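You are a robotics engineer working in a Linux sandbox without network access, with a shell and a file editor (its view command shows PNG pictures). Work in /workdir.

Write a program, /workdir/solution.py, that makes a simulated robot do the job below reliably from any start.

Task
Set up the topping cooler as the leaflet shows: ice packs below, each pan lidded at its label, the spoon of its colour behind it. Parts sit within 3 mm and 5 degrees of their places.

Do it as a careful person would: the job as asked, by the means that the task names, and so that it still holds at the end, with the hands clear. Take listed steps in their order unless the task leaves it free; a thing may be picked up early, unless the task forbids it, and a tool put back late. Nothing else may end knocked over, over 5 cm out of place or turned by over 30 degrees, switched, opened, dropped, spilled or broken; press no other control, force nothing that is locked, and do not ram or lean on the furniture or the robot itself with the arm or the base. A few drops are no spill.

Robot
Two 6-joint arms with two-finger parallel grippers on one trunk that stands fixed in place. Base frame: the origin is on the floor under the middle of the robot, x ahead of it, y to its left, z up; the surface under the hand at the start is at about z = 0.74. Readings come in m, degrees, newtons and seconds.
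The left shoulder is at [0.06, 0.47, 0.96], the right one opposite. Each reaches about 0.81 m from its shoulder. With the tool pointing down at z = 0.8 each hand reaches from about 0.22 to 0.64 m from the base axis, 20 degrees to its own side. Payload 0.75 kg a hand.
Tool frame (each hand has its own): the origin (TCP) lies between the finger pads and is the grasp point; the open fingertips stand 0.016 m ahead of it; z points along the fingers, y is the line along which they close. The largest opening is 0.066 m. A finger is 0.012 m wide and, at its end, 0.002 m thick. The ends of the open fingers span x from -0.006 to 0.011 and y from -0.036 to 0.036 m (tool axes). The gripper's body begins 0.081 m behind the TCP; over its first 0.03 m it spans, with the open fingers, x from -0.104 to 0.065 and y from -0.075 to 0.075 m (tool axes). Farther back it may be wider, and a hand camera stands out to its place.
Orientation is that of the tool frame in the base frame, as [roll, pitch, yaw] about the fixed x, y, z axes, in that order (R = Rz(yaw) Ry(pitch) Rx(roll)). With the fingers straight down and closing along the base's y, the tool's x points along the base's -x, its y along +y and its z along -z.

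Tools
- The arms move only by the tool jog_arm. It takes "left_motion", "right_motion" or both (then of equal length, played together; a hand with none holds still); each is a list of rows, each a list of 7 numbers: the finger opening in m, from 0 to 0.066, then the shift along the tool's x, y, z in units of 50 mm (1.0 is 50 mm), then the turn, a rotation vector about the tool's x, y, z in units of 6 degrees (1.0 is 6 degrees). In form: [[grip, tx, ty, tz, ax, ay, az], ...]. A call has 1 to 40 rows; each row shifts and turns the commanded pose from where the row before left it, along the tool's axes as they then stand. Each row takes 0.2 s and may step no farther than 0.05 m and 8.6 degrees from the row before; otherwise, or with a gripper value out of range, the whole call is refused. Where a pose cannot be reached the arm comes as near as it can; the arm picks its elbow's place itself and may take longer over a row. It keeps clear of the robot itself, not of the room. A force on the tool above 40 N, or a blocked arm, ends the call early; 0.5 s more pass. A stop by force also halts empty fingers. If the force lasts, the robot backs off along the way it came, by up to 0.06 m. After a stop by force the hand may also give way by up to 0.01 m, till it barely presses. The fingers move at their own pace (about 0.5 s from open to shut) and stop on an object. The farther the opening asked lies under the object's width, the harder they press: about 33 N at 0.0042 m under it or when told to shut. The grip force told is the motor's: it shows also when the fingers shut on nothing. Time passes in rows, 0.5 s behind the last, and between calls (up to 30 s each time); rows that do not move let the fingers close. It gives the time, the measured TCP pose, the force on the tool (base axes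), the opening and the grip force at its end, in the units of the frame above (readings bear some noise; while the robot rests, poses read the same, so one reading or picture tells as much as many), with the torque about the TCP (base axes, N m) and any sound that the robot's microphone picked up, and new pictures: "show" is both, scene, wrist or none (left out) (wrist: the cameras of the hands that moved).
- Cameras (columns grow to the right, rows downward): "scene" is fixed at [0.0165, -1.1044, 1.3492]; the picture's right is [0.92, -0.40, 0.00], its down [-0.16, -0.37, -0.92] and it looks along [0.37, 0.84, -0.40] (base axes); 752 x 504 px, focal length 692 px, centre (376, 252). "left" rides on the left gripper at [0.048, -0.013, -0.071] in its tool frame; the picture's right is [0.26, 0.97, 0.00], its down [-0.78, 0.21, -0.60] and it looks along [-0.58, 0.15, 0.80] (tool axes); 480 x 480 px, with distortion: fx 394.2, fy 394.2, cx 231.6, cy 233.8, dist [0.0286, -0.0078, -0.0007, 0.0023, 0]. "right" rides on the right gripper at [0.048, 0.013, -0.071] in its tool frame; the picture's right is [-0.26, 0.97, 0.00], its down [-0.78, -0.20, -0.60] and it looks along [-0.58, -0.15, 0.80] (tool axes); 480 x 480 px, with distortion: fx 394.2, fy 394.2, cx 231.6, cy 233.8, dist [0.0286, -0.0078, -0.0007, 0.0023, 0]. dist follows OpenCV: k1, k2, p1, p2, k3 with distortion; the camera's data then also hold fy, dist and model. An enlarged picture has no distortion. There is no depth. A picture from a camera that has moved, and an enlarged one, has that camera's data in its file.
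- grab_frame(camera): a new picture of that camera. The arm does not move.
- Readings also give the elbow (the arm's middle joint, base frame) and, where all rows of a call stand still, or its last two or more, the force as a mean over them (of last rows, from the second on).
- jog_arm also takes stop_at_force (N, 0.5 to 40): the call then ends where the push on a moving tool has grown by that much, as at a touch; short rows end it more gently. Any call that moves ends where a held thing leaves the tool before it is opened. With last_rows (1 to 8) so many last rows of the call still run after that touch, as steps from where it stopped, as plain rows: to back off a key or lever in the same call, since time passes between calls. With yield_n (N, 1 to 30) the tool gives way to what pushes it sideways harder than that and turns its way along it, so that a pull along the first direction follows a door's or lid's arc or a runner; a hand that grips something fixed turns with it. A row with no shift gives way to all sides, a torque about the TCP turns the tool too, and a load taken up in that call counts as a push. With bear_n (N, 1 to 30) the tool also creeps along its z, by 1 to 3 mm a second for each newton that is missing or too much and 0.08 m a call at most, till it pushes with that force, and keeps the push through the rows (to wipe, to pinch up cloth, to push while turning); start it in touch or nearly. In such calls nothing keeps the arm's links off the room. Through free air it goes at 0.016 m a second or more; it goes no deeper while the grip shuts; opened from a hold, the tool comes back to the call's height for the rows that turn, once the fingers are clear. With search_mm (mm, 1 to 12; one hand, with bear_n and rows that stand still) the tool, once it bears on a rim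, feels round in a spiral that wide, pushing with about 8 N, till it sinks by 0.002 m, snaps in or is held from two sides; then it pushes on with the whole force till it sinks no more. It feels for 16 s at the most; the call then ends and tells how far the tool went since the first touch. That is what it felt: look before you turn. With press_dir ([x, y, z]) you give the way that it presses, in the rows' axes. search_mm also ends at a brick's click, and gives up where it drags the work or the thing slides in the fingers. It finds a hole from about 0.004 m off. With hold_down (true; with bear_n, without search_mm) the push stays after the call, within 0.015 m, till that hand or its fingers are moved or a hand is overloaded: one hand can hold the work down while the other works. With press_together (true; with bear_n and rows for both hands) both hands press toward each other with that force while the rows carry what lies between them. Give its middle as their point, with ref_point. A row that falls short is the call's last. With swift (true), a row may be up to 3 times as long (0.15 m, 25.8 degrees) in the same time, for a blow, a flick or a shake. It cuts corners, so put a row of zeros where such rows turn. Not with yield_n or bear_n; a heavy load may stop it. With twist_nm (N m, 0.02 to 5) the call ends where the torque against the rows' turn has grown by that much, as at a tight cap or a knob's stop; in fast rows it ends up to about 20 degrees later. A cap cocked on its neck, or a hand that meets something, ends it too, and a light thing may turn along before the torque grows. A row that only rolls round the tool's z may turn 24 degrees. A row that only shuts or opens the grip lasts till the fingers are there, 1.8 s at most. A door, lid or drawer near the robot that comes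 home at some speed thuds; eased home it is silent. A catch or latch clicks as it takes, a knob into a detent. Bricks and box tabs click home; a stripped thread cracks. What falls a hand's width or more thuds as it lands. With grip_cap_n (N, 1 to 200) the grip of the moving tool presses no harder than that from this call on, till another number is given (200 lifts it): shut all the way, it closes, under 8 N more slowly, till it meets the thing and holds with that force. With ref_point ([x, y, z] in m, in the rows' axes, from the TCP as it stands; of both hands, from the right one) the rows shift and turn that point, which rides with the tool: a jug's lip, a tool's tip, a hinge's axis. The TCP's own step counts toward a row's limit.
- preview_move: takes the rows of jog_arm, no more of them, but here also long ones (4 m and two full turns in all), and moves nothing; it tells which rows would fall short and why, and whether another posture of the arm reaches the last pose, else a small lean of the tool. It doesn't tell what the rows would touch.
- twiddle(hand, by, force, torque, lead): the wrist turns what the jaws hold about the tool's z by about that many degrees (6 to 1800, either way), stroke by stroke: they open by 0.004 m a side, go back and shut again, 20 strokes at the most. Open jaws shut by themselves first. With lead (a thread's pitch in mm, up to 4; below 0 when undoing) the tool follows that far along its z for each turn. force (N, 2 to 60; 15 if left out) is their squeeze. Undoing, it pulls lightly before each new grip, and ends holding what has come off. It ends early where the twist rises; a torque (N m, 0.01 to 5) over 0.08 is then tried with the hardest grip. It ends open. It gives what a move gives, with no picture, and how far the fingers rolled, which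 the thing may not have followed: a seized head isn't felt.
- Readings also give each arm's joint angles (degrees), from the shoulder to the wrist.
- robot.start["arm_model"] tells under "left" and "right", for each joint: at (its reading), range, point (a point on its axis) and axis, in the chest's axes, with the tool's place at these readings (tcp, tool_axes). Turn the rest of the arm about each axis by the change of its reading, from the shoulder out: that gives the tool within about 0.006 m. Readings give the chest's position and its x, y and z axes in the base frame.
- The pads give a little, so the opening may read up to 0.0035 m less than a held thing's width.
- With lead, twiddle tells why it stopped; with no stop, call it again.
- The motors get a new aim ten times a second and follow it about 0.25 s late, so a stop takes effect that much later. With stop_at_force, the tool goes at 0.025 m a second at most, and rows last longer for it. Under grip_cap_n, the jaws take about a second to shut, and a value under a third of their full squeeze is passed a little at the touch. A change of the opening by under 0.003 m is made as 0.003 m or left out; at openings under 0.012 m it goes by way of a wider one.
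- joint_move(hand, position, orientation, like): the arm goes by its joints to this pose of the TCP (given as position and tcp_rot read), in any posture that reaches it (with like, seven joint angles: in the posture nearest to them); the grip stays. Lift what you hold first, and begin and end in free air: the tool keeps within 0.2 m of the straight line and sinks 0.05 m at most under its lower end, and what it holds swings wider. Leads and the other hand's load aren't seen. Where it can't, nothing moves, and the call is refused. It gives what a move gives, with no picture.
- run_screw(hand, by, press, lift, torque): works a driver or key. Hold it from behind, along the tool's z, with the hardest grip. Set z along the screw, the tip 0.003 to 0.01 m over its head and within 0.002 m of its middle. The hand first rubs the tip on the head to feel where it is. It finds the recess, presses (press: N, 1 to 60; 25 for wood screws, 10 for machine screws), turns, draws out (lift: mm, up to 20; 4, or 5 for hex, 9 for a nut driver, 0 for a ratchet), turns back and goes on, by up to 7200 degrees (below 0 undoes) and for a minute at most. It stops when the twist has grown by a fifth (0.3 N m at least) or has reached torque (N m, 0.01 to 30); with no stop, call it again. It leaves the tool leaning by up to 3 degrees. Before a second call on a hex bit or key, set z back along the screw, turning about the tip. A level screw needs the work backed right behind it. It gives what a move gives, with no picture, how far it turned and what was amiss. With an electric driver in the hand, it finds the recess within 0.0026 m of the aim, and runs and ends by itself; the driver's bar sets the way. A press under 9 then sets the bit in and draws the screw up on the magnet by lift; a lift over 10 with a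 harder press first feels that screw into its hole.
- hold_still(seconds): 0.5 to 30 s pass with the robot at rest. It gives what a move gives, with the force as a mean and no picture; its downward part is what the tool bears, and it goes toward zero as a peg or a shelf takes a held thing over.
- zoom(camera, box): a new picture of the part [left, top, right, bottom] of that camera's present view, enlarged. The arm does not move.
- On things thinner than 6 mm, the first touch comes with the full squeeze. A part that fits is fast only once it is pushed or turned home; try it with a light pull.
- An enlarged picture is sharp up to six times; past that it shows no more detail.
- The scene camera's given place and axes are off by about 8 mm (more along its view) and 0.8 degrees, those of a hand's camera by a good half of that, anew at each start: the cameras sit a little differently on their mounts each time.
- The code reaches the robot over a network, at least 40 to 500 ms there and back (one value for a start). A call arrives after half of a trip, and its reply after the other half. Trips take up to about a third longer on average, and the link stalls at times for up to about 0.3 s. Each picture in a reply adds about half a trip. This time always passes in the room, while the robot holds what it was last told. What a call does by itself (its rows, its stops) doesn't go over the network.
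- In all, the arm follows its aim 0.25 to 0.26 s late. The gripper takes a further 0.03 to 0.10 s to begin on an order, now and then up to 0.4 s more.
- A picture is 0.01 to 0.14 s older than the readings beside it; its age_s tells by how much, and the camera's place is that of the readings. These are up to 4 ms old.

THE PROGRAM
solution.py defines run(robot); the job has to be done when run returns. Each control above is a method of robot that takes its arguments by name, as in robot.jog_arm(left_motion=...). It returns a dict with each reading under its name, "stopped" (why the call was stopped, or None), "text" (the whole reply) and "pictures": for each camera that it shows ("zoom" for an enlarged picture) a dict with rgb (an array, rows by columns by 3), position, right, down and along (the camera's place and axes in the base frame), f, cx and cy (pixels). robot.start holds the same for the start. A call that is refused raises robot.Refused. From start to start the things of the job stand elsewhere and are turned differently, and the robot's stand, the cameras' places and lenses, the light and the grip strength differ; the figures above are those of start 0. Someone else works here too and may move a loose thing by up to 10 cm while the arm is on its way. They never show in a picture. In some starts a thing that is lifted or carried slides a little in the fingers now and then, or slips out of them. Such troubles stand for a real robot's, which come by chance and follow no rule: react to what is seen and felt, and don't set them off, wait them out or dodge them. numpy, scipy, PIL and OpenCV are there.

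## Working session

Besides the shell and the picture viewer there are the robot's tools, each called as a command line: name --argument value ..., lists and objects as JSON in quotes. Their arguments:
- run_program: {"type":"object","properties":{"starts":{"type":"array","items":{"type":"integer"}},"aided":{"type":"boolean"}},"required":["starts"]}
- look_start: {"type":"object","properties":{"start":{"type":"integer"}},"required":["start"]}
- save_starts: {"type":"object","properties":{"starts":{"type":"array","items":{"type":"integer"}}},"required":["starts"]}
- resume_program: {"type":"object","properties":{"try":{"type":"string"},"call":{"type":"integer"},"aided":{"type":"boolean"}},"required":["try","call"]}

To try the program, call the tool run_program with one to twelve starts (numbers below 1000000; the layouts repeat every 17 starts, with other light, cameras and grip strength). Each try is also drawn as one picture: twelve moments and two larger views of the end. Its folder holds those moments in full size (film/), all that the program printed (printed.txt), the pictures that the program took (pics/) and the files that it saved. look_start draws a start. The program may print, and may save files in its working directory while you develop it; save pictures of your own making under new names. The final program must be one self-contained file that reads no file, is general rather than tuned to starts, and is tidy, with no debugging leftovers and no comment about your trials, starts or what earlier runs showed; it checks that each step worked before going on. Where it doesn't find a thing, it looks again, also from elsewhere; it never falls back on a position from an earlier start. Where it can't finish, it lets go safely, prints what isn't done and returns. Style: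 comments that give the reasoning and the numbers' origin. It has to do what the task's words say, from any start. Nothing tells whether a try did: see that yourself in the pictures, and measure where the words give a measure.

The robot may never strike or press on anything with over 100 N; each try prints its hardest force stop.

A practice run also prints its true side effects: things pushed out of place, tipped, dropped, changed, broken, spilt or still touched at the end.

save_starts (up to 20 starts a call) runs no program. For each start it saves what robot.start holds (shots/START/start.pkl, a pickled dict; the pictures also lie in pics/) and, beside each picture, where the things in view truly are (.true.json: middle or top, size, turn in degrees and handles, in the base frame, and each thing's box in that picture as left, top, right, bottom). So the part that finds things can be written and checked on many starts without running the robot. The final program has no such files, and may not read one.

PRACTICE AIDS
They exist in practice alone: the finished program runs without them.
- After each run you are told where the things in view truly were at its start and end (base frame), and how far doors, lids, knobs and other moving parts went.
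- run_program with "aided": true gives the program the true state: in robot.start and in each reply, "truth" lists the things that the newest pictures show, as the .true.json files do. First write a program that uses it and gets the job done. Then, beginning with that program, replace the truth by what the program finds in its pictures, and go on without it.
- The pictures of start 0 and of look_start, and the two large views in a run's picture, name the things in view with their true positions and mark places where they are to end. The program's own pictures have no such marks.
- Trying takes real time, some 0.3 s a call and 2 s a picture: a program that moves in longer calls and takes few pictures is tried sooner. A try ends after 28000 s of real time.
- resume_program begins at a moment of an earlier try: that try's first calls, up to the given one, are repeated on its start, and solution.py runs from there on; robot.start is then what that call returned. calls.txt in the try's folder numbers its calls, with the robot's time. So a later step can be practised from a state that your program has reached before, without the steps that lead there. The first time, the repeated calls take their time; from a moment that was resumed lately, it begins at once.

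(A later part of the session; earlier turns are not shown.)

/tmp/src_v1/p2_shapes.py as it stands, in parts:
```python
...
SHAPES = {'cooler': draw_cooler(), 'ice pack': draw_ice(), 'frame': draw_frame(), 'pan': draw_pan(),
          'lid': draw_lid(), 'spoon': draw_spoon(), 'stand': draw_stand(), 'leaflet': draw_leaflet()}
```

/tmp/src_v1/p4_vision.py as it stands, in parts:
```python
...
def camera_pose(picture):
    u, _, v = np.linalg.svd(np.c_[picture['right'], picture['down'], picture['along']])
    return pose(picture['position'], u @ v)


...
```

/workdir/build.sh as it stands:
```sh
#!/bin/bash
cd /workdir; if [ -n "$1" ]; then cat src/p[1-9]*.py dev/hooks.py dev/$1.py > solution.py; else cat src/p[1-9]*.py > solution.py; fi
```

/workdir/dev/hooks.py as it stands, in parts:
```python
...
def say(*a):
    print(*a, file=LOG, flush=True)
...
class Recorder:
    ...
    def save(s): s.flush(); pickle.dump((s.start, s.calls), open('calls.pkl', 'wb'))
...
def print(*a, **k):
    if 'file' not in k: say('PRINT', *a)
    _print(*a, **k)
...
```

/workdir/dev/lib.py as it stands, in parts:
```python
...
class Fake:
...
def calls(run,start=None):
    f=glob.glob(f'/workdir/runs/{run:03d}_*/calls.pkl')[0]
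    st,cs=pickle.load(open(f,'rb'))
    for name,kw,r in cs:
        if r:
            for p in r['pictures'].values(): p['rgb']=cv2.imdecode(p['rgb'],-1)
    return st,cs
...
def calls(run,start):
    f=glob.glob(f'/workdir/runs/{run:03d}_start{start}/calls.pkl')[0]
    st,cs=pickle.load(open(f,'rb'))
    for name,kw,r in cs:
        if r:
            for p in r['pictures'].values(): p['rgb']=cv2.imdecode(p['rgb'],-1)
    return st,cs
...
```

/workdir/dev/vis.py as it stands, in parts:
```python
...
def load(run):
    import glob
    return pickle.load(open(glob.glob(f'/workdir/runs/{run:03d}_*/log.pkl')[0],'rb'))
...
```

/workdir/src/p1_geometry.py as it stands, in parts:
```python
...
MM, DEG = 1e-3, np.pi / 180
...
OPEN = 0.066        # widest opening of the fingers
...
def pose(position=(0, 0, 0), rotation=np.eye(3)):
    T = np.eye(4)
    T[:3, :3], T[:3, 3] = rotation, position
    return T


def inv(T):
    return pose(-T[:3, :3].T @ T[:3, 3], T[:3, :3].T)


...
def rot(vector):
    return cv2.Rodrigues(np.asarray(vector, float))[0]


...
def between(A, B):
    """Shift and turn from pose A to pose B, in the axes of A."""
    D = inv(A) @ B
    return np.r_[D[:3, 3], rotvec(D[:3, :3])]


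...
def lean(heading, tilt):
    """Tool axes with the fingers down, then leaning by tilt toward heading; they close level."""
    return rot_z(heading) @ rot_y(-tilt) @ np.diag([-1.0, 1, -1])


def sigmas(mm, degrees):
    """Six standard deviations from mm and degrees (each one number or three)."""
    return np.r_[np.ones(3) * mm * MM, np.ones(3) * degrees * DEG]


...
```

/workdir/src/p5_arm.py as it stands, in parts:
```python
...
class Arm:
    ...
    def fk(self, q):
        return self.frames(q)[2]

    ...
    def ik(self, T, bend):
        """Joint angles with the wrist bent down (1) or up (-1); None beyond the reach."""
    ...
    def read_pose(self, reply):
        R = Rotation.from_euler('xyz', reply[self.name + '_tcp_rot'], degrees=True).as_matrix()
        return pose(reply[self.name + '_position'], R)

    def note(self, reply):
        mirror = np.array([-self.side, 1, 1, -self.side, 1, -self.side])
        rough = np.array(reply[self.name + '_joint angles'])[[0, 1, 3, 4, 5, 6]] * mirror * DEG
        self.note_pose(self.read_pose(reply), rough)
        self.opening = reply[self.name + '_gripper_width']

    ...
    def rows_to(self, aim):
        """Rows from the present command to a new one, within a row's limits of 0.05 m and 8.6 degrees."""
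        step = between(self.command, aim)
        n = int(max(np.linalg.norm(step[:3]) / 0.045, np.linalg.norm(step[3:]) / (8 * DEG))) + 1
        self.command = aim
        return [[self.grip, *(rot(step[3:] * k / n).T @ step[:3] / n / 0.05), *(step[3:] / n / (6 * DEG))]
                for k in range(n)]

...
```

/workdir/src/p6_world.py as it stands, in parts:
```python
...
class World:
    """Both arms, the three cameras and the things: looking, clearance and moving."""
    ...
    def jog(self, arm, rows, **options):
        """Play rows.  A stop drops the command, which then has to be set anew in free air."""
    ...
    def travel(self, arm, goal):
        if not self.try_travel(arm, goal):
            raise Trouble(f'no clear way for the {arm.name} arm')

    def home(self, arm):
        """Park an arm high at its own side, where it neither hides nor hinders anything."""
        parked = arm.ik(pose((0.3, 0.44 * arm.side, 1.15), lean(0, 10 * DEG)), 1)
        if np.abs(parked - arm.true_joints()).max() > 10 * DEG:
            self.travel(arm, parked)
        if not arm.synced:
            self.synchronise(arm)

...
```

```bash
cd /workdir/dev && cat >> lib.py <<'EOF'
class Loader(pickle.Unpickler):
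    def find_class(s, module, name):
        return globals()[name] if module=='soln' else super().find_class(module, name)
    def persistent_load(s, key): return s.robot if key == 'robot' else SHAPES[key[6:]] if key.startswith('shape:') else [] if key == 'views' else {}
def state(run,start,name,st=None):
    L=Loader(open(f'/workdir/runs/{run:03d}_start{start}/state/{name}.pkl','rb'));L.robot=Fake(st);return L.load()
def commands(st,cs):
    """per jog call: (n, arm, command joints per row, joints after, reply)"""
    W=World(Fake(st));cmd={n:a.command.copy() for n,a in W.arms.items()};out=[]
    for k,(name,kw,r) in enumerate(cs):
        if not r: continue
        if 'left_position' in r:
            for a in W.arms.values(): a.note(r)
        if name=='joint_move': cmd[kw['hand']]=pose(kw['position'],Rotation.from_euler('xyz',kw['orientation'],degrees=True).as_matrix())
        if name=='jog_arm':
            for n,a in W.arms.items():
                if n+'_motion' in kw:
                    qs=[]
                    for row in kw[n+'_motion']:
                        cmd[n]=cmd[n]@pose(np.array(row[1:4])*.05,rot(np.array(row[4:])*6*DEG));qs.append(a.ik(cmd[n],np.sign(a.joints[4])))
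                    out.append((k+1,n,qs,a.joints.copy(),r))
    return out
EOF
cat > t21.py <<'EOF'
from lib import *
st,cs=calls(13,0)
r=cs[-1][2];print({k:v for k,v in r.items() if k not in('pictures','truth')})
C=commands(st,cs)
for q in C[-1][2]: print((q/DEG).round(1))
print(C[-1][3]/DEG)
pc=None
for n,a,qs,q,r in C:
    if 63<n<80 or 104<n<120 or 177<n<196:
        print(n,len(qs),'dcmd',((qs[-1]-pc)/DEG).round(2),'dq',((q-pq)/DEG).round(2),'lead',((qs[-1]-q)/DEG).round(2))
    pc,pq=qs[-1],q
EOF
python t21.py
```

```text
{'stopped': None, 'time_s': 702.2, 'left_position': [0.3071, 0.4392, 1.1505], 'left_tcp_rot': [177.4, 11.8, 176.1], 'left_contact_force': [0.8, 0.8, -0.7], 'left_torque': [0.02, -0.01, -0.03], 'left_gripper_width': 0.066, 'left_finger_force': 0.1, 'left_joint angles': [10.2, -25.8, 0.0, 98.4, -3.9, 96.0, 5.8], 'left_elbow': [-0.016, 0.4841, 1.2559], 'right_position': [0.3098, -0.0877, 0.8026], 'right_tcp_rot': [176.7, -30.5, 3.2], 'right_contact_force': [-0.9, -4.3, 0.8], 'right_torque': [0.01, 0.02, 0.12], 'right_gripper_width': 0.0129, 'right_finger_force': 33.2, 'right_joint angles': [69.1, 30.7, 0.0, 104.6, -44.5, 43.9, -80.6], 'right_elbow': [0.1329, -0.2788, 1.1882], 'right hand out of reach, approached as far as the arm can': "row 22 (row 22: the arm would meet the robot's body; short by 0.017 m and 1.0 degrees)", "right joints allow a turn about the tool's z of": [250.0, -90.0], 'chest position': [-0.0, 0.0002, 0.9601], 'chest axes': [[1.0, 0.0, 0.0], [0.0, 1.0, 0.0], [0.0, 0.0, 1.0]]}
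[  34.4   46.3   65.8  -19.3   41.5 -147.3]
[  34.4   44.    70.4  -20.1   39.3 -146.3]
[  34.4   41.9   74.7  -21.    37.3 -145.2]
[  34.4   39.8   78.7  -21.9   35.5 -144.1]
[  34.4   37.9   82.6  -22.9   33.7 -142.9]
[  34.4   36.1   86.2  -24.    32.  -141.7]
[  34.4   36.1   86.2  -24.    32.  -141.7]
[  36.8   34.7   89.2  -27.1   31.6 -136.2]
[  38.9   33.5   91.8  -30.2   31.4 -130.6]
[  41.1   32.5   94.2  -33.1   31.4 -125.1]
[  43.4   31.6   96.4  -35.8   32.  -119.7]
[  45.8   30.8   98.3  -38.2   32.5 -114.5]
[  48.2   30.1  100.   -40.3   33.3 -109.6]
[  50.7   29.5  101.4  -42.    34.1 -104.9]
[  53.2   29.1  102.6  -43.3   35.2 -100.5]
[ 55.9  28.8 103.5 -44.3  36.4 -96.5]
[ 58.5  28.6 104.3 -45.   37.6 -92.7]
[ 61.2  28.5 104.8 -45.4  39.  -89.1]
[ 63.9  29.6 105.  -45.4  40.5 -85.9]
[ 66.6  29.8 105.  -45.4  42.  -82.8]
[ 69.3  30.1 104.4 -45.   43.6 -80. ]
[ 71.9  30.5 103.9 -44.4  45.3 -77.4]
[ 74.6  31.  103.2 -43.6  47.  -74.9]
[ 74.6  31.  103.2 -43.6  47.  -74.9]
[ 74.6  32.9  99.5 -42.5  48.4 -76.3]
[ 74.6  34.8  95.6 -41.3  49.9 -77.9]
[ 74.6  36.8  91.6 -40.3  51.5 -79.5]
[ 74.6  38.9  87.4 -39.2  53.1 -81.1]
[ 74.6  41.1  83.1 -38.2  54.9 -82.7]
[ 74.6  41.1  83.1 -38.2  54.9 -82.7]
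[ 74.6  41.1  83.1 -38.2  54.9 -82.7]
[ 69.131  30.657 104.596 -44.416  43.994 -80.63 ]
64 10 dcmd [  0.82   7.21  -8.14   3.54  -9.87 -22.2 ] dq [  0.87   7.91 -10.06   3.81  -9.39 -23.52] lead [ 0.27 -1.05  0.45 -0.54 -0.4   0.86]
67 5 dcmd [ 0.96  0.29  5.59 -5.53 -6.56  5.97] dq [ 0.87  0.1   6.06 -5.36 -6.34  6.07] lead [ 0.35 -0.86 -0.03 -0.71 -0.63  0.76]
68 2 dcmd [ 0.09  0.   -0.99 -0.43 -0.47  0.01] dq [-0.    0.09  0.01 -0.47 -0.99  0.35] lead [ 0.44 -0.95 -1.03 -0.67 -0.11  0.43]
69 4 dcmd [-0.    2.69  1.08 -1.1  -2.47  1.94] dq [ 0.1   2.31  0.89 -1.21 -2.54  2.2 ] lead [ 0.34 -0.58 -0.83 -0.57 -0.05  0.16]
70 2 dcmd [-0.    0.24 -0.81  0.76  0.5  -0.93] dq [ 0.11  0.34 -0.45  0.03  0.51 -0.05] lead [ 0.23 -0.68 -1.19  0.16 -0.05 -0.72]
71 2 dcmd [-0.5  -2.29 -0.35 -0.    0.   -0.4 ] dq [-0.01 -0.76 -0.2   0.54  0.02 -0.73] lead [-0.26 -2.21 -1.34 -0.38 -0.08 -0.39]
72 2 dcmd [-0.09  2.22 -0.17 -0.67  0.    0.89] dq [-0.12  0.48 -0.63 -0.34  0.18  0.02] lead [-0.23 -0.48 -0.88 -0.7  -0.25  0.48]
73 2 dcmd [-0.    0.18  0.57 -0.11 -0.04  0.24] dq [-0.    0.39  0.07 -0.72  0.01  0.6 ] lead [-0.23 -0.69 -0.38 -0.1  -0.29  0.13]
74 2 dcmd [-0.   -1.78  0.33  0.36 -0.18 -0.88] dq [-0.01  0.04 -0.12  0.65  0.24 -0.66] lead [-0.21 -2.51  0.08 -0.39 -0.72 -0.09]
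77 2 dcmd [ 0.55 -0.07  0.42 -0.25 -0.3   0.96] dq [ 0.18  0.03  0.14 -0.15 -0.28  0.14] lead [ 0.16 -2.62  0.35 -0.49 -0.74  0.73]
78 2 dcmd [-0.5  -0.3   0.69 -0.3  -0.42  0.52] dq [-0.02 -0.15  0.64 -0.37 -0.37  0.57] lead [-0.31 -2.77  0.4  -0.42 -0.79  0.68]
79 2 dcmd [-0.05 -0.17  0.11  0.    0.    0.  ] dq [-0.   -0.19  0.13  0.02  0.04 -0.04] lead [-0.36 -2.76  0.37 -0.45 -0.83  0.72]
106 4 dcmd [ 0.18  6.01 -2.73 -0.06 -0.29  0.19] dq [ 0.14  4.22 -2.02 -0.08 -0.74  0.13] lead [ 0.26 -0.67 -1.19 -0.44 -0.    0.07]
107 2 dcmd [ 0.08 -1.96 -0.66 -0.31  0.47  0.68] dq [ 0.07 -0.06 -1.49 -0.36  0.98  0.43] lead [ 0.27 -2.57 -0.36 -0.39 -0.51  0.32]
108 2 dcmd [ 0.   -0.06  1.11  0.   -0.56 -0.53] dq [-0.03  0.11  0.47  0.04 -0.57 -0.18] lead [ 0.3  -2.75  0.28 -0.42 -0.51 -0.02]
109 4 dcmd [ 0.    4.43  0.49 -0.8  -2.66  1.9 ] dq [ 0.08  2.52  0.55 -0.89 -2.64  1.66] lead [ 0.22 -0.84  0.22 -0.33 -0.53  0.22]
112 2 dcmd [ 0.1   0.05  0.08 -0.23  0.25  0.13] dq [-0.01  0.05  0.57  0.07 -0.21 -0.06] lead [ 0.33 -0.83 -0.27 -0.62 -0.08  0.41]
113 2 dcmd [ 0.06 -1.92 -0.42 -0.2   0.35  0.  ] dq [ 0.2   0.05 -0.63 -0.38  1.15  0.07] lead [ 0.19 -2.8  -0.05 -0.44 -0.88  0.34]
114 2 dcmd [-0.51 -0.2   0.18  0.21 -0.5   0.  ] dq [-0.09 -0.51 -0.01  0.01 -0.65 -0.03] lead [-0.23 -2.49  0.13 -0.24 -0.72  0.38]
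115 2 dcmd [-0.04  1.96  0.33  0.13 -0.1   0.  ] dq [-0.04  0.01  0.88  0.25 -0.48  0.1 ] lead [-0.24 -0.53 -0.41 -0.36 -0.34  0.28]
116 2 dcmd [-0.    0.25 -0.19 -0.2  -0.09  0.  ] dq [-0.03  0.13  0.4  -0.01 -0.76 -0.01] lead [-0.21 -0.41 -1.   -0.55  0.33  0.29]
117 2 dcmd [-0.    0.13 -0.82 -0.    1.02  0.  ] dq [ 0.03  0.06 -0.11 -0.35  0.6   0.02] lead [-0.24 -0.34 -1.7  -0.2   0.76  0.27]
118 2 dcmd [-0.    0.08 -0.72  0.11  0.48  0.  ] dq [ 0.    0.37 -1.28  0.12  1.35  0.04] lead [-0.25 -0.62 -1.13 -0.22 -0.11  0.23]
119 4 dcmd [-0.    1.29  1.15 -0.3  -2.33  0.81] dq [-0.01  0.82  0.27 -0.58 -1.81  0.69] lead [-0.24 -0.15 -0.25  0.07 -0.63  0.34]
179 2 dcmd [ 0.41  0.69  1.64  1.62 -1.62 -1.19] dq [ 0.08  1.01  0.17  1.66 -0.96 -1.31] lead [ 0.27 -0.84  0.25  0.75 -0.63 -0.79]
180 2 dcmd [-0.41 -1.77  0.13  0.34 -0.01  0.  ] dq [-0.03 -0.26  0.63  0.58 -0.28 -0.33] lead [-0.12 -2.35 -0.25  0.51 -0.36 -0.45]
181 2 dcmd [-0.   -0.1  -1.33 -0.3   0.55  0.3 ] dq [-0.02 -0.07 -0.98 -0.54  0.79  0.26] lead [-0.1  -2.38 -0.6   0.75 -0.6  -0.42]
182 2 dcmd [-0.    0.    0.89  0.12 -0.24  0.  ] dq [ 0.01 -0.22  0.61  0.32 -0.62 -0.04] lead [-0.11 -2.15 -0.32  0.54 -0.22 -0.37]
183 2 dcmd [-0.    2.32  0.33  0.55 -0.95 -0.85] dq [-0.01  0.75  0.43  0.74 -1.11 -0.99] lead [-0.1  -0.58 -0.42  0.35 -0.06 -0.24]
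184 2 dcmd [-0.    0.21 -0.44  0.18 -0.17  0.06] dq [ 0.06  0.24 -0.02 -0.48  0.28  0.59] lead [-0.16 -0.62 -0.83  1.01 -0.51 -0.77]
185 2 dcmd [-0.06  0.   -0.17 -0.34 -0.    0.12] dq [-0.02  0.13 -0.33  0.11  0.02  0.05] lead [-0.2  -0.75 -0.67  0.55 -0.53 -0.7 ]
188 2 dcmd [ 0.05 -1.77  0.41 -0.08 -0.    0.07] dq [-0.03 -0.02  0.03  0.03  0.23 -0.05] lead [-0.12 -2.49 -0.29  0.45 -0.77 -0.58]
189 2 dcmd [-0.   -0.13  0.09 -0.    0.46 -0.25] dq [-0.01 -0.32  0.12  0.2  -0.07 -0.09] lead [-0.12 -2.31 -0.32  0.24 -0.24 -0.74]
190 2 dcmd [ 0.43  1.88  0.    0.61 -0.14 -0.17] dq [ 0.07  0.12  0.06  0.18 -0.04 -0.4 ] lead [ 0.25 -0.56 -0.38  0.67 -0.34 -0.5 ]
191 2 dcmd [-0.    0.04 -0.51 -0.28 -0.1   0.02] dq [ 0.01  0.34 -0.33 -0.26  0.09  0.03] lead [ 0.23 -0.85 -0.56  0.65 -0.53 -0.51]
192 2 dcmd [-0.39 -1.76  0.44 -0.   -0.19  0.17] dq [ 0.01  0.06 -0.19  0.08  0.1   0.08] lead [-0.16 -2.67  0.07  0.56 -0.82 -0.42]
193 2 dcmd [-0.04 -0.31  0.4  -0.12 -0.28  0.  ] dq [ 0.01 -0.63  0.73  0.02 -0.76 -0.06] lead [-0.21 -2.36 -0.26  0.42 -0.34 -0.36]
194 2 dcmd [-0.05  1.82 -0.61 -0.15  0.04  0.15] dq [-0.09 -0.01  0.08  0.04 -0.06 -0.04] lead [-0.18 -0.54 -0.95  0.23 -0.24 -0.17]
195 5 dcmd [ 0.45  2.41  0.97  1.32 -1.99 -2.23] dq [ 0.01  1.82  0.47  1.4  -1.95 -1.82] lead [ 0.26  0.05 -0.44  0.15 -0.29 -0.58]
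```

```bash
cd /workdir/dev && cat > t21.py <<'EOF'
from lib import *
st,cs=calls(13,0)
C=commands(st,cs)
W=World(Fake(st))
pc=None;D=[]
for n,a,qs,q,r in C:
    A=W.arms[a];mirror = np.array([-A.side, 1, 1, -A.side, 1, -A.side])
    rough=np.array(r[a+'_joint angles'])[[0,1,3,4,5,6]]*mirror
    D.append(q/DEG-rough)
    if 105<n<120:
        print(n,len(qs),'rough',rough,'fine-rough',(q/DEG-rough).round(2),'lead',(qs[-1]/DEG-rough).round(2), (between(A.fk(q),A.fk(qs[-1]))/sigmas(1,1)).round(1))
D=np.array(D);print(D.mean(0),D.std(0))
# pictures right after a jog: camera pose vs reading
for k,(name,kw,r) in enumerate(cs[:130]):
    if name=='grab_frame' and kw['camera']=='left' and cs[k-1][0]=='jog_arm':
        A=W.arms['left'];T=camera_pose(r['pictures']['left'])@inv(A.given_mount)
        print(k+1,(between(A.read_pose(cs[k-1][2]),T)/sigmas(1,1)).round(2),[x for x in r if x not in('pictures','truth')][:4])
EOF
python t21.py
```

```text
106 4 rough [ -36.8   60.1   45.1  -24.8   59.1 -112.8] fine-rough [-0.01 -0.08  0.06  0.05 -0.04 -0.09] lead [ 0.26 -0.75 -1.14 -0.39 -0.04 -0.02] [  9.2  -7.9 -12.1   1.4   1.4   0.3]
107 2 rough [ -36.8   60.    43.6  -25.1   60.  -112.5] fine-rough [ 0.07 -0.03  0.06 -0.01  0.04  0.04] lead [ 0.33 -2.61 -0.3  -0.39 -0.48  0.36] [ 17.8 -11.2 -26.4   2.7   2.1   1. ]
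108 2 rough [ -36.7   60.    44.3  -25.2   59.3 -112.5] fine-rough [-0.07  0.08 -0.17  0.13  0.16 -0.14] lead [ 0.23 -2.67  0.11 -0.29 -0.34 -0.16] [ 15.7  -9.5 -25.3   2.3   1.9   0.4]
109 4 rough [ -36.7   62.7   44.6  -26.    56.9 -110.9] fine-rough [ 0.02 -0.1   0.08  0.04 -0.08 -0.08] lead [ 0.23 -0.94  0.3  -0.29 -0.6   0.14] [ 4.3 -4.7 -7.4  1.   0.8  0.1]
112 2 rough [ -36.7   62.7   45.2  -26.    56.6 -110.9] fine-rough [ 0.01 -0.06  0.05  0.11  0.02 -0.14] lead [ 0.33 -0.89 -0.21 -0.52 -0.06  0.27] [ 6.1 -5.7 -9.7  0.9  1.1  0.2]
113 2 rough [ -36.5   62.6   44.7  -26.3   57.6 -110.9] fine-rough [ 0.01  0.09 -0.08  0.03  0.17 -0.07] lead [ 0.2  -2.71 -0.13 -0.42 -0.71  0.27] [ 19.5 -11.9 -26.5   2.9   2.2   1. ]
114 2 rough [ -36.6   62.2   44.7  -26.3   57.  -110.9] fine-rough [ 0.03 -0.02 -0.09  0.03  0.12 -0.11] lead [-0.21 -2.51  0.05 -0.21 -0.6   0.27] [ 19.3  -7.3 -21.1   2.3   1.7   1.3]
115 2 rough [ -36.6   62.2   45.4  -26.1   56.6 -110.9] fine-rough [-0.01 -0.01  0.09  0.09  0.03 -0.01] lead [-0.25 -0.55 -0.32 -0.27 -0.3   0.28] [ 8.9 -2.4 -5.5  0.8  0.9  0.6]
116 2 rough [ -36.6   62.4   45.8  -26.1   55.9 -110.9] fine-rough [-0.04 -0.08  0.09  0.08 -0.03 -0.01] lead [-0.25 -0.49 -0.91 -0.48  0.3   0.28] [10.4 -2.3 -6.9  0.5  1.1  0.7]
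117 2 rough [ -36.6   62.4   45.7  -26.4   56.4 -110.8] fine-rough [-0.01 -0.02  0.08  0.02  0.07 -0.09] lead [-0.25 -0.36 -1.62 -0.18  0.82  0.18] [12.2 -3.6 -8.9  0.6  1.   1.1]
118 2 rough [ -36.6   62.7   44.6  -26.3   57.7 -110.8] fine-rough [-0.01  0.04 -0.11  0.05  0.12 -0.05] lead [-0.25 -0.58 -1.24 -0.17  0.01  0.18] [12.4 -4.8 -9.3  1.2  1.2  1. ]
119 4 rough [ -36.6   63.7   44.5  -26.8   56.2 -110.1] fine-rough [-0.01 -0.14  0.27 -0.04 -0.19 -0.05] lead [-0.25 -0.29  0.02  0.03 -0.82  0.29] [ 4.8 -2.  -1.4  0.8  0.4  0.7]
[ 0.003 -0.027 -0.     0.035  0.034 -0.034] [0.035 0.05  0.083 0.083 0.079 0.086]
4 [-0.11 -0.35  0.38  0.    0.01  0.01] ['stopped', 'taken']
6 [-0.26 -0.05  0.28  0.04  0.04  0.05] ['stopped', 'taken']
8 [-0.25 -0.34  0.56  0.09  0.05  0.02] ['stopped', 'taken']
10 [ 0.11  0.01  0.53  0.05 -0.01 -0.03] ['stopped', 'taken']
23 [-0.16  0.49  0.34  0.13  0.13  0.07] ['stopped', 'taken']
25 [0.07 0.37 0.29 0.19 0.   0.05] ['stopped', 'taken']
27 [-0.   -0.28  0.37  0.05  0.05  0.09] ['stopped', 'taken']
29 [-0.33  0.44  0.12  0.13  0.09  0.08] ['stopped', 'taken']
31 [-0.55  0.6  -0.09  0.14  0.16  0.03] ['stopped', 'taken']
33 [-0.41  0.23  0.67  0.01  0.16  0.02] ['stopped', 'taken']
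52 [-0.55  0.36 -0.19  0.12  0.16  0.04] ['stopped', 'taken']
54 [-0.84  0.38  0.06  0.09  0.15  0.03] ['stopped', 'taken']
62 [-0.7   0.39  0.05  0.04  0.19  0.  ] ['stopped', 'taken']
65 [-0.28  0.51  0.63  0.11  0.01 -0.  ] ['stopped', 'taken']
75 [0.09 0.44 0.52 0.11 0.02 0.04] ['stopped', 'taken']
81 [-0.02  0.55  0.6   0.16  0.04  0.04] ['stopped', 'taken']
87 [-0.08  0.45  0.45  0.11  0.07  0.03] ['stopped', 'taken']
90 [0.05 0.5  0.84 0.14 0.08 0.01] ['stopped', 'taken']
92 [0.16 0.79 0.88 0.1  0.01 0.07] ['stopped', 'taken']
102 [-0.03  0.18  0.11  0.11  0.07  0.03] ['stopped', 'taken']
104 [0.1  0.47 0.38 0.14 0.07 0.05] ['stopped', 'taken']
110 [0.05 0.44 0.4  0.08 0.   0.05] ['stopped', 'taken']
120 [ 0.23  0.26  0.54  0.07 -0.01  0.08] ['stopped', 'taken']
126 [ 0.82  0.26 -0.27  0.21  0.04  0.07] ['stopped', 'taken']
130 [-0.67  0.32  0.2   0.09  0.13 -0.02] ['stopped', 'taken']
```

```bash
cd /workdir && cat > dev/e9.py <<'EOF'
def run(robot):
    R = Recorder(robot); W = World(R); W.ceiling = 0.9
    try:
        for arm in W.arms.values(): W.home(arm)
        arm = W.arms['right']
        def preview(T):
            step = between(arm.command, T)
            r = R.preview_move(right_motion=[[0.066, *map(float, step[:3] / 0.05), *map(float, step[3:] / (6 * DEG))]])
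            return r
        for x, y, z, h, t in ((0.3, -0.088, 0.81, 180, -30), (0.25, -0.088, 0.81, 180, -30), (0.2, -0.088, 0.81, 0, 0), (0.1, -0.1, 0.9, 0, 0)):
            say(x, y, z, h, t, preview(pose((x, y, z), lean(h * DEG, t * DEG)))['text'])
        arm = W.arms['left']
        for q0 in (np.array([-5, 35, 45, -25, 57, -110]) * DEG,):
            W.travel(arm, q0)
            base = arm.ik(arm.command, 1)
            def go(q, rest=1):
                W.jog(arm, arm.rows_to(arm.fk(q)) + sum([arm.rows_to(arm.command) for _ in range(rest)], []))
            for rest in (0, 1, 4, 10):
                go(base, rest); say('rest', rest, ((arm.joints - base) / DEG).round(2))
            for j, size in ((4, 0.25), (2, 0.3), (1, 0.4), (0, 0.15)):
                q = base.copy()
                for s in [1] * 6 + [-1] * 12 + [1] * 6:
                    q[j] += s * size * DEG; go(q)
                    say('joint', j, round((q[j] - base[j]) / DEG, 2), ((arm.joints - base) / DEG).round(2))
    except Exception: print(traceback.format_exc())
    finally: R.save()
EOF
./build.sh e9
```

```text
(no output)
```

run_program --starts '[0]' --aided true

```text
start 0: the program ran to its end; ended at 135 s after 109 calls; force stops 0; side effects: none; picture: runs/014_start0/film.png
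truly, at the start (base frame, m): ice pack middle [0.413, 0.289, 0.75], turned -115.0 degrees; ice pack middle [0.524, 0.303, 0.75], turned -101.0 degrees; pan frame middle [0.727, 0.374, 0.746], turned -99.0 degrees; strawberry pan middle [0.412, -0.36, 0.77], turned -116.0 degrees; topping lid middle [0.616, -0.142, 0.753], turned -77.0 degrees; red topping spoon middle [0.543, 0.416, 0.81], turned -86.0 degrees; blueberry pan middle [0.478, -0.114, 0.77], turned -81.0 degrees; topping lid middle [0.631, -0.239, 0.753], turned -89.0 degrees; blue topping spoon middle [0.588, 0.419, 0.81], turned -86.0 degrees; chocolate chip pan middle [0.408, -0.22, 0.77], turned -97.0 degrees; topping lid middle [0.576, -0.335, 0.753], turned -87.0 degrees; brown topping spoon middle [0.498, 0.413, 0.81], turned -86.0 degrees; spoon drying stand middle [0.539, 0.416, 0.765], turned -86.0 degrees; topping cooler middle [0.544, 0.07, 0.776], turned -90.0 degrees
truly, at the end (base frame, m): ice pack middle [0.413, 0.289, 0.75], turned -115.0 degrees; ice pack middle [0.524, 0.303, 0.75], turned -101.0 degrees; pan frame middle [0.727, 0.374, 0.746], turned -99.0 degrees; strawberry pan middle [0.412, -0.36, 0.77], turned -116.0 degrees; topping lid middle [0.616, -0.142, 0.753], turned -77.0 degrees; red topping spoon middle [0.543, 0.416, 0.81], turned -86.0 degrees; blueberry pan middle [0.478, -0.114, 0.77], turned -81.0 degrees; topping lid middle [0.631, -0.239, 0.753], turned -89.0 degrees; blue topping spoon middle [0.588, 0.419, 0.81], turned -86.0 degrees; chocolate chip pan middle [0.408, -0.22, 0.77], turned -97.0 degrees; topping lid middle [0.576, -0.335, 0.753], turned -87.0 degrees; brown topping spoon middle [0.498, 0.413, 0.81], turned -86.0 degrees; spoon drying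 stand middle [0.539, 0.416, 0.765], turned -86.0 degrees; topping cooler middle [0.544, 0.07, 0.776], turned -90.0 degrees
```

```bash
cd /workdir && cat runs/014_start0/log.txt | cut -c1-400
```

```text
      travel left 17 [ -8. -26.  98.   1.  98.  -8.] [ 1.04  0.52 -0.03 -1.31  0.01  0.93]
      travel right 14 [  8. -26.  98.  -1.  98.   8.] [ 0.59  0.79 -0.06 -0.7   0.27  0.6 ]
0.3 -0.088 0.81 180 -30 every row is in reach
0.25 -0.088 0.81 180 -30 every row is in reach
0.2 -0.088 0.81 0 0 every row is in reach
0.1 -0.1 0.9 0 0 every row is in reach
      travel left 25 [  -5.   35.   45.  -25.   57. -110.] [ 0.04 -0.24  0.28 -0.05 -0.23  0.2 ]
rest 0 [-0.3   0.7   1.    0.14  0.15  0.22]
rest 1 [-0.29  0.74  0.91  0.14  0.2   0.21]
rest 4 [-0.28  0.8   0.77  0.15  0.27  0.18]
rest 10 [-0.3   0.87  0.61  0.23  0.25  0.1 ]
joint 4 0.25 [-0.28  0.89  0.97  0.08 -0.22  0.08]
joint 4 0.5 [-0.27  0.89  1.03  0.06  0.09  0.11]
joint 4 0.75 [-0.28  0.87  1.07  0.15  0.24  0.05]
joint 4 1.0 [-0.24  0.84  1.1   0.03  0.45  0.14]
joint 4 1.25 [-0.22  0.92  0.96 -0.01  0.6   0.16]
joint 4 1.5 [-0.22  0.84  0.9   0.32  1.4   0.13]
joint 4 1.25 [-0.23  0.99  0.06  0.54  1.94 -0.04]
joint 4 1.0 [-0.2   1.05  0.66  0.1   1.08 -0.03]
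joint 4 0.75 [-0.2   1.02  0.63  0.17  0.9  -0.02]
joint 4 0.5 [-0.18  1.01  0.35  0.29  1.14 -0.05]
joint 4 0.25 [-0.18  0.94  0.42  0.29  0.79 -0.04]
joint 4 0.0 [-0.18  1.    0.32  0.39  0.49 -0.05]
joint 4 -0.25 [-0.17  1.    0.32  0.38  0.49 -0.04]
joint 4 -0.5 [-0.13  1.12  0.15  0.28  0.16 -0.02]
joint 4 -0.75 [-0.16  1.02  0.35  0.48 -0.2  -0.05]
joint 4 -1.0 [-0.16  1.16  0.1   0.38 -0.39 -0.09]
joint 4 -1.25 [-0.14  1.14  0.82  0.35 -1.26 -0.07]
joint 4 -1.5 [-0.16  1.    0.7   0.37 -1.14 -0.05]
joint 4 -1.25 [-0.16  1.04  0.61  0.38 -1.09 -0.08]
joint 4 -1.0 [-0.15  1.05  0.9   0.22 -0.83 -0.07]
joint 4 -0.75 [-0.13  1.09  0.79  0.24 -0.76 -0.09]
joint 4 -0.5 [-0.16  1.02  0.96  0.36 -0.57 -0.09]
joint 4 -0.25 [-0.15  1.03  1.55  0.24 -0.7  -0.07]
joint 4 0.0 [-0.13  1.06  1.49  0.2  -0.37  0.01]
joint 2 0.3 [-0.13  1.07  1.47  0.2  -0.35  0.  ]
joint 2 0.6 [-0.09  1.07  1.46  0.31  0.11 -0.05]
joint 2 0.9 [-0.12  1.14  1.82  0.36 -0.16 -0.02]
joint 2 1.2 [-0.11  1.07  2.19  0.44 -0.07  0.01]
joint 2 1.5 [-0.11  1.16  2.57 -0.02 -0.22 -0.05]
joint 2 1.8 [-0.1   1.11  2.57  0.06  0.39  0.05]
joint 2 1.5 [-0.08  1.09  2.51  0.1  -0.21 -0.03]
joint 2 1.2 [-0.06  1.07  2.17  0.09  0.34  0.06]
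joint 2 0.9 [-0.1   1.05  2.21 -0.08  0.24  0.03]
joint 2 0.6 [-0.09  0.95  1.63  0.11  0.23  0.01]
joint 2 0.3 [-0.05  1.    1.16 -0.26  0.2   0.14]
joint 2 0.0 [-0.09  1.01  0.5   0.44  0.34  0.05]
joint 2 -0.3 [-0.09  0.92  0.17  0.24  0.58 -0.1 ]
joint 2 -0.6 [-0.07  1.11 -0.52  0.21  0.76 -0.11]
joint 2 -0.9 [-0.11  1.09 -0.48  0.53  0.29 -0.24]
joint 2 -1.2 [-0.07  1.14 -1.25  0.43  0.67 -0.15]
joint 2 -1.5 [-0.05  1.27 -1.53  0.46  0.67 -0.15]
joint 2 -1.8 [-0.05  1.28 -1.56  0.47  0.69 -0.16]
joint 2 -1.5 [-0.11  1.22 -1.47  0.54  0.32 -0.28]
joint 2 -1.2 [-0.06  1.29 -1.17  0.2   0.39 -0.25]
joint 2 -0.9 [-0.08  1.23 -0.76  0.16  0.12 -0.18]
joint 2 -0.6 [-0.09  1.24 -0.09  0.26 -0.14 -0.13]
joint 2 -0.3 [-0.05  1.27  0.26  0.19 -0.01 -0.08]
joint 2 0.0 [-0.06  1.2   0.42  0.26  0.08 -0.1 ]
joint 1 0.4 [-0.06  1.45  0.34  0.28  0.04 -0.18]
joint 1 0.8 [-0.05  1.29  1.24  0.21  0.02  0.16]
joint 1 1.2 [-0.04  1.48  1.06  0.09 -0.23  0.12]
joint 1 1.6 [-0.05  2.32  0.72  0.12  0.17  0.18]
joint 1 2.0 [-0.03  3.09  0.12  0.16  0.57  0.2 ]
joint 1 2.4 [ 0.    3.27  0.09 -0.04  0.13  0.16]
joint 1 2.0 [ 0.01  3.17  0.37 -0.09  0.33  0.24]
joint 1 1.6 [-0.01  3.29 -0.14  0.2   0.53 -0.02]
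joint 1 1.2 [-0.    3.27  0.19  0.03  0.19 -0.05]
joint 1 0.8 [-0.03  2.98  0.4   0.05  0.06  0.02]
joint 1 0.4 [-0.02  2.51  0.6   0.04 -0.01  0.03]
joint 1 0.0 [-0.04  2.02  0.8   0.11 -0.17 -0.05]
joint 1 -0.4 [-0.02  1.82  0.69  0.06 -0.12 -0.04]
joint 1 -0.8 [0.01 1.59 0.78 0.15 0.22 0.06]
joint 1 -1.2 [-0.02  1.23  0.59  0.13  0.37  0.06]
joint 1 -1.6 [-0.05  1.11 -0.03  0.26  0.73 -0.03]
joint 1 -2.0 [-0.    0.04  0.12  0.42  0.31 -0.07]
joint 1 -2.4 [-0.06 -0.32  0.31  0.33  0.04 -0.24]
joint 1 -2.0 [-0.03 -0.4   0.67  0.27  0.2  -0.15]
joint 1 -1.6 [-0.03 -0.46  0.79  0.26  0.15 -0.13]
joint 1 -1.2 [-0.04 -0.51  0.86  0.38  0.21 -0.2 ]
joint 1 -0.8 [-0.02 -0.18  0.6   0.16  0.24 -0.22]
joint 1 -0.4 [-0.03  0.39  0.4   0.54  0.39 -0.21]
joint 1 0.0 [-0.01  0.54  0.54  0.09  0.02 -0.08]
joint 0 0.15 [-0.01  0.71  0.37  0.12  0.07 -0.16]
joint 0 0.3 [ 0.08  0.76  0.42  0.41  0.33 -0.12]
joint 0 0.45 [ 0.12  0.83  0.27  0.5   0.44 -0.11]
joint 0 0.6 [ 0.28  0.78  0.42  0.5   0.33 -0.11]
joint 0 0.75 [ 0.54  0.81  0.34  0.28  0.5  -0.15]
joint 0 0.9 [ 0.58  0.92  0.27  0.42  0.53 -0.07]
joint 0 0.75 [ 0.58  0.95  0.25  0.58  0.52 -0.16]
joint 0 0.6 [ 0.6   0.94  0.56  0.05 -0.05 -0.16]
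joint 0 0.45 [ 0.56  0.95  0.82  0.13 -0.24 -0.14]
joint 0 0.3 [ 0.61  1.02  0.43  0.08  0.43 -0.08]
joint 0 0.15 [ 0.4   0.96  0.54  0.28  0.27 -0.18]
joint 0 0.0 [ 0.22  0.95  0.6   0.39  0.17 -0.15]
joint 0 -0.15 [ 0.17  1.05  0.4   0.17  0.02 -0.02]
joint 0 -0.3 [-0.08  0.94  0.63  0.24 -0.15 -0.11]
joint 0 -0.45 [-0.19  0.96  0.67  0.24  0.02 -0.04]
joint 0 -0.6 [-0.41  1.03  0.46  0.48  0.19 -0.12]
joint 0 -0.75 [-0.57  1.07  0.32  0.26  0.55 -0.06]
joint 0 -0.9 [-0.63  1.13  0.07  0.29  0.59 -0.06]
joint 0 -0.75 [-0.64  1.16  0.01  0.31  0.61 -0.09]
joint 0 -0.6 [-0.62  1.13  0.09  0.15  0.64 -0.02]
joint 0 -0.45 [-0.64  1.25  0.3   0.21  0.03 -0.14]
joint 0 -0.3 [-0.61  1.21  0.43  0.24 -0.08 -0.17]
joint 0 -0.15 [-0.24  1.28  0.4  -0.05  0.04  0.24]
joint 0 0.0 [-0.22  1.15  0.7   0.27  0.14  0.12]
```

```bash
cd /workdir && cat > dev/e9.py <<'EOF'
def run(robot):
    R = Recorder(robot); W = World(R); W.ceiling = 0.9
    try:
        for arm in W.arms.values(): W.home(arm)
        arm = W.arms['right']
        def preview(qs, grip=0.066):
            keep = arm.command; arm.grip = grip
            rows = [[float(v) for v in r] for q in qs for r in arm.rows_to(arm.fk(np.array(q) * DEG))]
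            arm.command = keep; arm.grip = OPEN
            r = R.preview_move(right_motion=rows[:40])
            return len(rows), r['text']
        W.travel(arm, np.array([60, 15, 100, -30, 50, -90]) * DEG)
        a = [66.6, 29.8, 105, -45.4, 42, -82.8]
        for grip in (0.066, 0.0):
            say(grip, preview([a, [69.3, 30.1, 104.4, -45, 43.6, -80], [71.9, 30.5, 103.9, -44.4, 45.3, -77.4], [74.6, 31, 103.2, -43.6, 47, -74.9]], grip))
        for rest in ([30.5, 103.9, -44.4, 45.3, -77.4], [30.5, 103.9, -44.4, 45.3, 0], [30.5, 103.9, 0, 45.3, -90], [41, 83, -38, 55, -83], [20, 103.9, -44.4, 45.3, -77.4], [50, 60, -30, 55, -90]):
            say(rest, preview([[60] + rest] + [[w] + rest for w in range(62, 101, 2)]))
        W.home(arm)
        arm = W.arms['left']
        for q0 in (np.array([-5, 35, 45, -25, 57, -110]) * DEG,):
            W.travel(arm, q0)
            base = arm.ik(arm.command, 1)
            def go(q):
                aim = arm.fk(q); turn = Rotation.from_matrix(aim[:3, :3]).as_euler('xyz', degrees=True)
                r = R.joint_move(hand=arm.name, position=aim[:3, 3].tolist(), orientation=turn.tolist()); arm.note(r); return r['time_s']
            for j, size in ((4, 0.25), (2, 0.3), (1, 0.4), (0, 0.15)):
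                q = base.copy()
                for s in [1] * 4 + [-1] * 8 + [1] * 4:
                    q[j] += s * size * DEG; t = go(q)
                    say('joint', j, t, round((q[j] - base[j]) / DEG, 2), ((arm.joints - base) / DEG).round(2))
    except Exception: print(traceback.format_exc())
    finally: R.save()
EOF
./build.sh e9
```

```text
(no output)
```

run_program --starts '[0]' --aided true

```text
start 0: the program ran to its end; ended at 93 s after 79 calls; force stops 0; side effects: none; picture: runs/015_start0/film.png
truly, at the start (base frame, m): ice pack middle [0.413, 0.289, 0.75], turned -115.0 degrees; ice pack middle [0.524, 0.303, 0.75], turned -101.0 degrees; pan frame middle [0.727, 0.374, 0.746], turned -99.0 degrees; strawberry pan middle [0.412, -0.36, 0.77], turned -116.0 degrees; topping lid middle [0.616, -0.142, 0.753], turned -77.0 degrees; red topping spoon middle [0.543, 0.416, 0.81], turned -86.0 degrees; blueberry pan middle [0.478, -0.114, 0.77], turned -81.0 degrees; topping lid middle [0.631, -0.239, 0.753], turned -89.0 degrees; blue topping spoon middle [0.588, 0.419, 0.81], turned -86.0 degrees; chocolate chip pan middle [0.408, -0.22, 0.77], turned -97.0 degrees; topping lid middle [0.576, -0.335, 0.753], turned -87.0 degrees; brown topping spoon middle [0.498, 0.413, 0.81], turned -86.0 degrees; spoon drying stand middle [0.539, 0.416, 0.765], turned -86.0 degrees; topping cooler middle [0.544, 0.07, 0.776], turned -90.0 degrees
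truly, at the end (base frame, m): ice pack middle [0.413, 0.289, 0.75], turned -115.0 degrees; ice pack middle [0.524, 0.303, 0.75], turned -101.0 degrees; pan frame middle [0.727, 0.374, 0.746], turned -99.0 degrees; strawberry pan middle [0.412, -0.36, 0.77], turned -116.0 degrees; topping lid middle [0.616, -0.142, 0.753], turned -77.0 degrees; red topping spoon middle [0.543, 0.416, 0.81], turned -86.0 degrees; blueberry pan middle [0.478, -0.114, 0.77], turned -81.0 degrees; topping lid middle [0.631, -0.239, 0.753], turned -89.0 degrees; blue topping spoon middle [0.588, 0.419, 0.81], turned -86.0 degrees; chocolate chip pan middle [0.408, -0.22, 0.77], turned -97.0 degrees; topping lid middle [0.576, -0.335, 0.753], turned -87.0 degrees; brown topping spoon middle [0.498, 0.413, 0.81], turned -86.0 degrees; spoon drying stand middle [0.539, 0.416, 0.765], turned -86.0 degrees; topping cooler middle [0.544, 0.07, 0.776], turned -90.0 degrees
```

```bash
cd /workdir && cat runs/015_start0/log.txt | cut -c1-500
```

```text
      travel left 17 [ -8. -26.  98.   1.  98.  -8.] [ 1.02  0.62  0.15 -1.2  -0.14  0.82]
      travel right 14 [  8. -26.  98.  -1.  98.   8.] [ 0.77  0.72  0.09 -0.71 -0.02  0.48]
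      travel right 23 [ 60.  15. 100. -30.  50. -90.] [ 0.06  0.23 -0.18 -0.31 -0.24  0.58]
0.066 (6, "right hand would fall short: row 4, 5, 6 (row 4: the arm would meet the robot's body; short by 0.005 m and 0.0 degrees; no clear posture reaches the last pose from here; it does with the tool turned by [-9.0, 10.0, -6.0] degrees about the base axes)")
0.0 (6, "right hand would fall short: row 4, 5, 6 (row 4: the arm would meet the robot's body; short by 0.005 m and 0.0 degrees; no clear posture reaches the last pose from here; it does with the tool turned by [-9.0, 10.0, -6.0] degrees about the base axes)")
[30.5, 103.9, -44.4, 45.3, -77.4] (23, "right hand would fall short: row 8, 9, 10, 11, 12, 13, 14, 15, 16, 17, 18, 19, 20, 21, 22, 23 (row 8: the arm would meet the robot's body; short by 0.012 m and 2.0 degrees; no clear posture reaches the last pose from here)")
[30.5, 103.9, -44.4, 45.3, 0] (30, "right hand would fall short: row 17, 18, 19, 20, 21, 22, 23, 24, 25, 26, 27, 28, 29, 30 (row 17: the arm would meet the robot's body; short by 0.004 m and 1.0 degrees; no clear posture reaches the last pose from here)")
[30.5, 103.9, 0, 45.3, -90] (25, "right hand would fall short: row 9, 10, 11, 12, 13, 14, 15, 16, 17, 18, 19, 20, 21, 22, 23, 24, 25 (row 9: the arm would meet the robot's body; short by 0.01 m and 1.0 degrees; no clear posture reaches the last pose from here)")
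[41, 83, -38, 55, -83] (24, "right hand would fall short: row 11, 12, 13, 14, 15, 16, 17, 18, 19, 20, 21, 22, 23, 24 (row 11: the arm would meet the robot's body; short by 0.019 m and 2.0 degrees; no clear posture reaches the last pose from here)")
[20, 103.9, -44.4, 45.3, -77.4] (22, 'every row is in reach')
[50, 60, -30, 55, -90] (24, "right hand would fall short: row 17, 18, 19, 20, 21, 22, 23, 24 (row 17: the arm would meet the robot's body; short by 0.005 m and 1.0 degrees; no clear posture reaches the last pose from here)")
      travel right 23 [  8. -26.  98.  -1.  98.   8.] [-0.25 -0.08 -0.3   0.03  0.17 -0.35]
      travel left 25 [  -5.   35.   45.  -25.   57. -110.] [ 0.06 -0.5   0.84 -0.45 -0.63  0.44]
joint 4 32.0 0.25 [-0.34  1.05  0.73  0.38  0.15 -0.05]
joint 4 33.0 0.5 [-0.27  1.02  0.85  0.14  0.61 -0.09]
joint 4 34.0 0.75 [-0.23  1.11  0.63  0.11  0.82 -0.1 ]
joint 4 34.9 1.0 [-0.22  1.02  0.82  0.2   1.19 -0.13]
joint 4 35.9 0.75 [-0.2   1.07  0.68  0.13  1.31 -0.04]
joint 4 36.9 0.5 [-0.19  1.02  0.37  0.19  1.09 -0.05]
joint 4 37.8 0.25 [-0.21  0.99  0.46  0.33  0.6  -0.05]
joint 4 38.7 0.0 [-0.19  1.06  0.19  0.46  0.45 -0.11]
joint 4 39.7 -0.25 [-0.18  1.06  0.19  0.49  0.36 -0.13]
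joint 4 40.6 -0.5 [-0.17  1.13  0.1   0.4   0.   -0.13]
joint 4 41.6 -0.75 [-0.21  1.03  0.76  0.41 -0.83 -0.15]
joint 4 42.5 -1.0 [-0.17  1.    0.77  0.41 -0.72 -0.01]
joint 4 43.5 -0.75 [-0.17  1.04  0.65  0.43 -0.66 -0.05]
joint 4 44.5 -0.5 [-0.15  1.15  0.41  0.32 -0.1  -0.08]
joint 4 45.5 -0.25 [-0.13  1.17  0.36  0.27  0.03 -0.05]
joint 4 46.4 0.0 [-0.15  1.04  0.85  0.31 -0.08 -0.03]
joint 2 47.4 0.3 [-0.17  1.14  0.79  0.29  0.17 -0.15]
joint 2 48.3 0.6 [-0.15  1.04  1.21 -0.   -0.02 -0.05]
joint 2 49.3 0.9 [-0.12  1.16  1.32  0.03  0.01 -0.04]
joint 2 50.2 1.2 [-0.15  1.07  1.81  0.06 -0.13 -0.01]
joint 2 51.2 0.9 [-0.12  1.06  1.64  0.09  0.25 -0.01]
joint 2 52.2 0.6 [-0.13  1.12  0.64  0.28  0.86 -0.07]
joint 2 53.2 0.3 [-0.14  1.15  0.58  0.55  0.69 -0.24]
joint 2 54.1 0.0 [-0.15  1.1   0.7   0.36  0.06 -0.16]
joint 2 55.1 -0.3 [-0.15  1.06  0.32  0.32  0.52 -0.15]
joint 2 56.1 -0.6 [-0.11  1.11 -0.29  0.07  0.44 -0.16]
joint 2 57.0 -0.9 [-0.1   1.02 -0.35 -0.01  0.58 -0.03]
joint 2 58.0 -1.2 [-0.1   1.06 -0.45  0.   -0.1  -0.04]
joint 2 58.9 -0.9 [-0.13  1.06 -0.44  0.16 -0.03 -0.15]
joint 2 59.8 -0.6 [-0.11  1.08  0.4   0.05 -0.39  0.02]
joint 2 60.9 -0.3 [-0.1   1.12  0.26  0.17  0.31  0.03]
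joint 2 61.8 0.0 [-0.12  1.1   1.05  0.23 -0.31 -0.07]
joint 1 62.8 0.4 [-0.1   1.12  0.98  0.29  0.07  0.01]
joint 1 63.8 0.8 [-0.08  1.42  1.07 -0.04 -0.04  0.09]
joint 1 64.8 1.2 [-0.09  1.74  0.79  0.17  0.18 -0.04]
joint 1 65.8 1.6 [-0.09  1.89  0.94  0.2  -0.23 -0.  ]
joint 1 66.8 1.2 [-0.1   2.4   0.49  0.24  0.56  0.01]
joint 1 67.7 0.8 [-0.12  2.39  0.46  0.27  0.22 -0.02]
joint 1 68.7 0.4 [-0.1   2.41  0.42  0.17  0.22 -0.01]
joint 1 69.6 0.0 [-0.08  2.06  0.37  0.15  0.22  0.02]
joint 1 70.6 -0.4 [-0.1   1.91  0.42  0.4   0.58 -0.  ]
joint 1 71.5 -0.8 [-0.08  1.34  0.35  0.26  0.22 -0.03]
joint 1 72.5 -1.2 [-0.1   1.25  0.45  0.06  0.46  0.01]
joint 1 73.4 -1.6 [-0.1   0.42  0.41  0.17  0.17 -0.02]
joint 1 74.4 -1.2 [-0.08  0.41  0.58  0.14  0.45  0.  ]
joint 1 75.3 -0.8 [-0.09  0.4   0.61  0.1  -0.06 -0.03]
joint 1 76.2 -0.4 [-0.08  0.38  0.68  0.07 -0.1   0.01]
joint 1 77.2 0.0 [-0.09  0.49  1.07  0.31 -0.17 -0.04]
joint 0 78.2 0.15 [-0.02  0.76  0.69  0.26  0.27  0.06]
joint 0 79.1 0.3 [-0.    0.73  0.76  0.28  0.15  0.07]
joint 0 80.0 0.45 [0.26 0.73 0.77 0.25 0.36 0.  ]
joint 0 81.0 0.6 [0.33 0.87 0.43 0.13 0.12 0.06]
joint 0 81.9 0.45 [ 0.3   0.82  0.56  0.21 -0.15  0.03]
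joint 0 82.9 0.3 [ 0.34  0.86  0.75  0.24 -0.25  0.1 ]
joint 0 83.9 0.15 [ 0.32  0.85  0.83  0.27 -0.27  0.03]
joint 0 84.9 0.0 [0.29 0.77 0.96 0.06 0.06 0.03]
joint 0 85.8 -0.15 [0.19 0.78 0.93 0.06 0.09 0.02]
joint 0 86.7 -0.3 [-0.04  0.83  0.93 -0.    0.08  0.11]
joint 0 87.8 -0.45 [-0.1   1.03  0.1   0.21  0.7   0.05]
joint 0 88.7 -0.6 [-0.3   1.1  -0.03  0.32  0.79  0.02]
joint 0 89.6 -0.45 [-0.31  1.1  -0.03  0.33  0.79  0.01]
joint 0 90.6 -0.3 [-0.31  1.14 -0.14  0.4   0.96  0.01]
joint 0 91.6 -0.15 [-0.34  1.17  0.57  0.08  0.06 -0.  ]
joint 0 92.5 0.0 [-0.26  1.12  0.7  -0.06  0.03  0.04]
```

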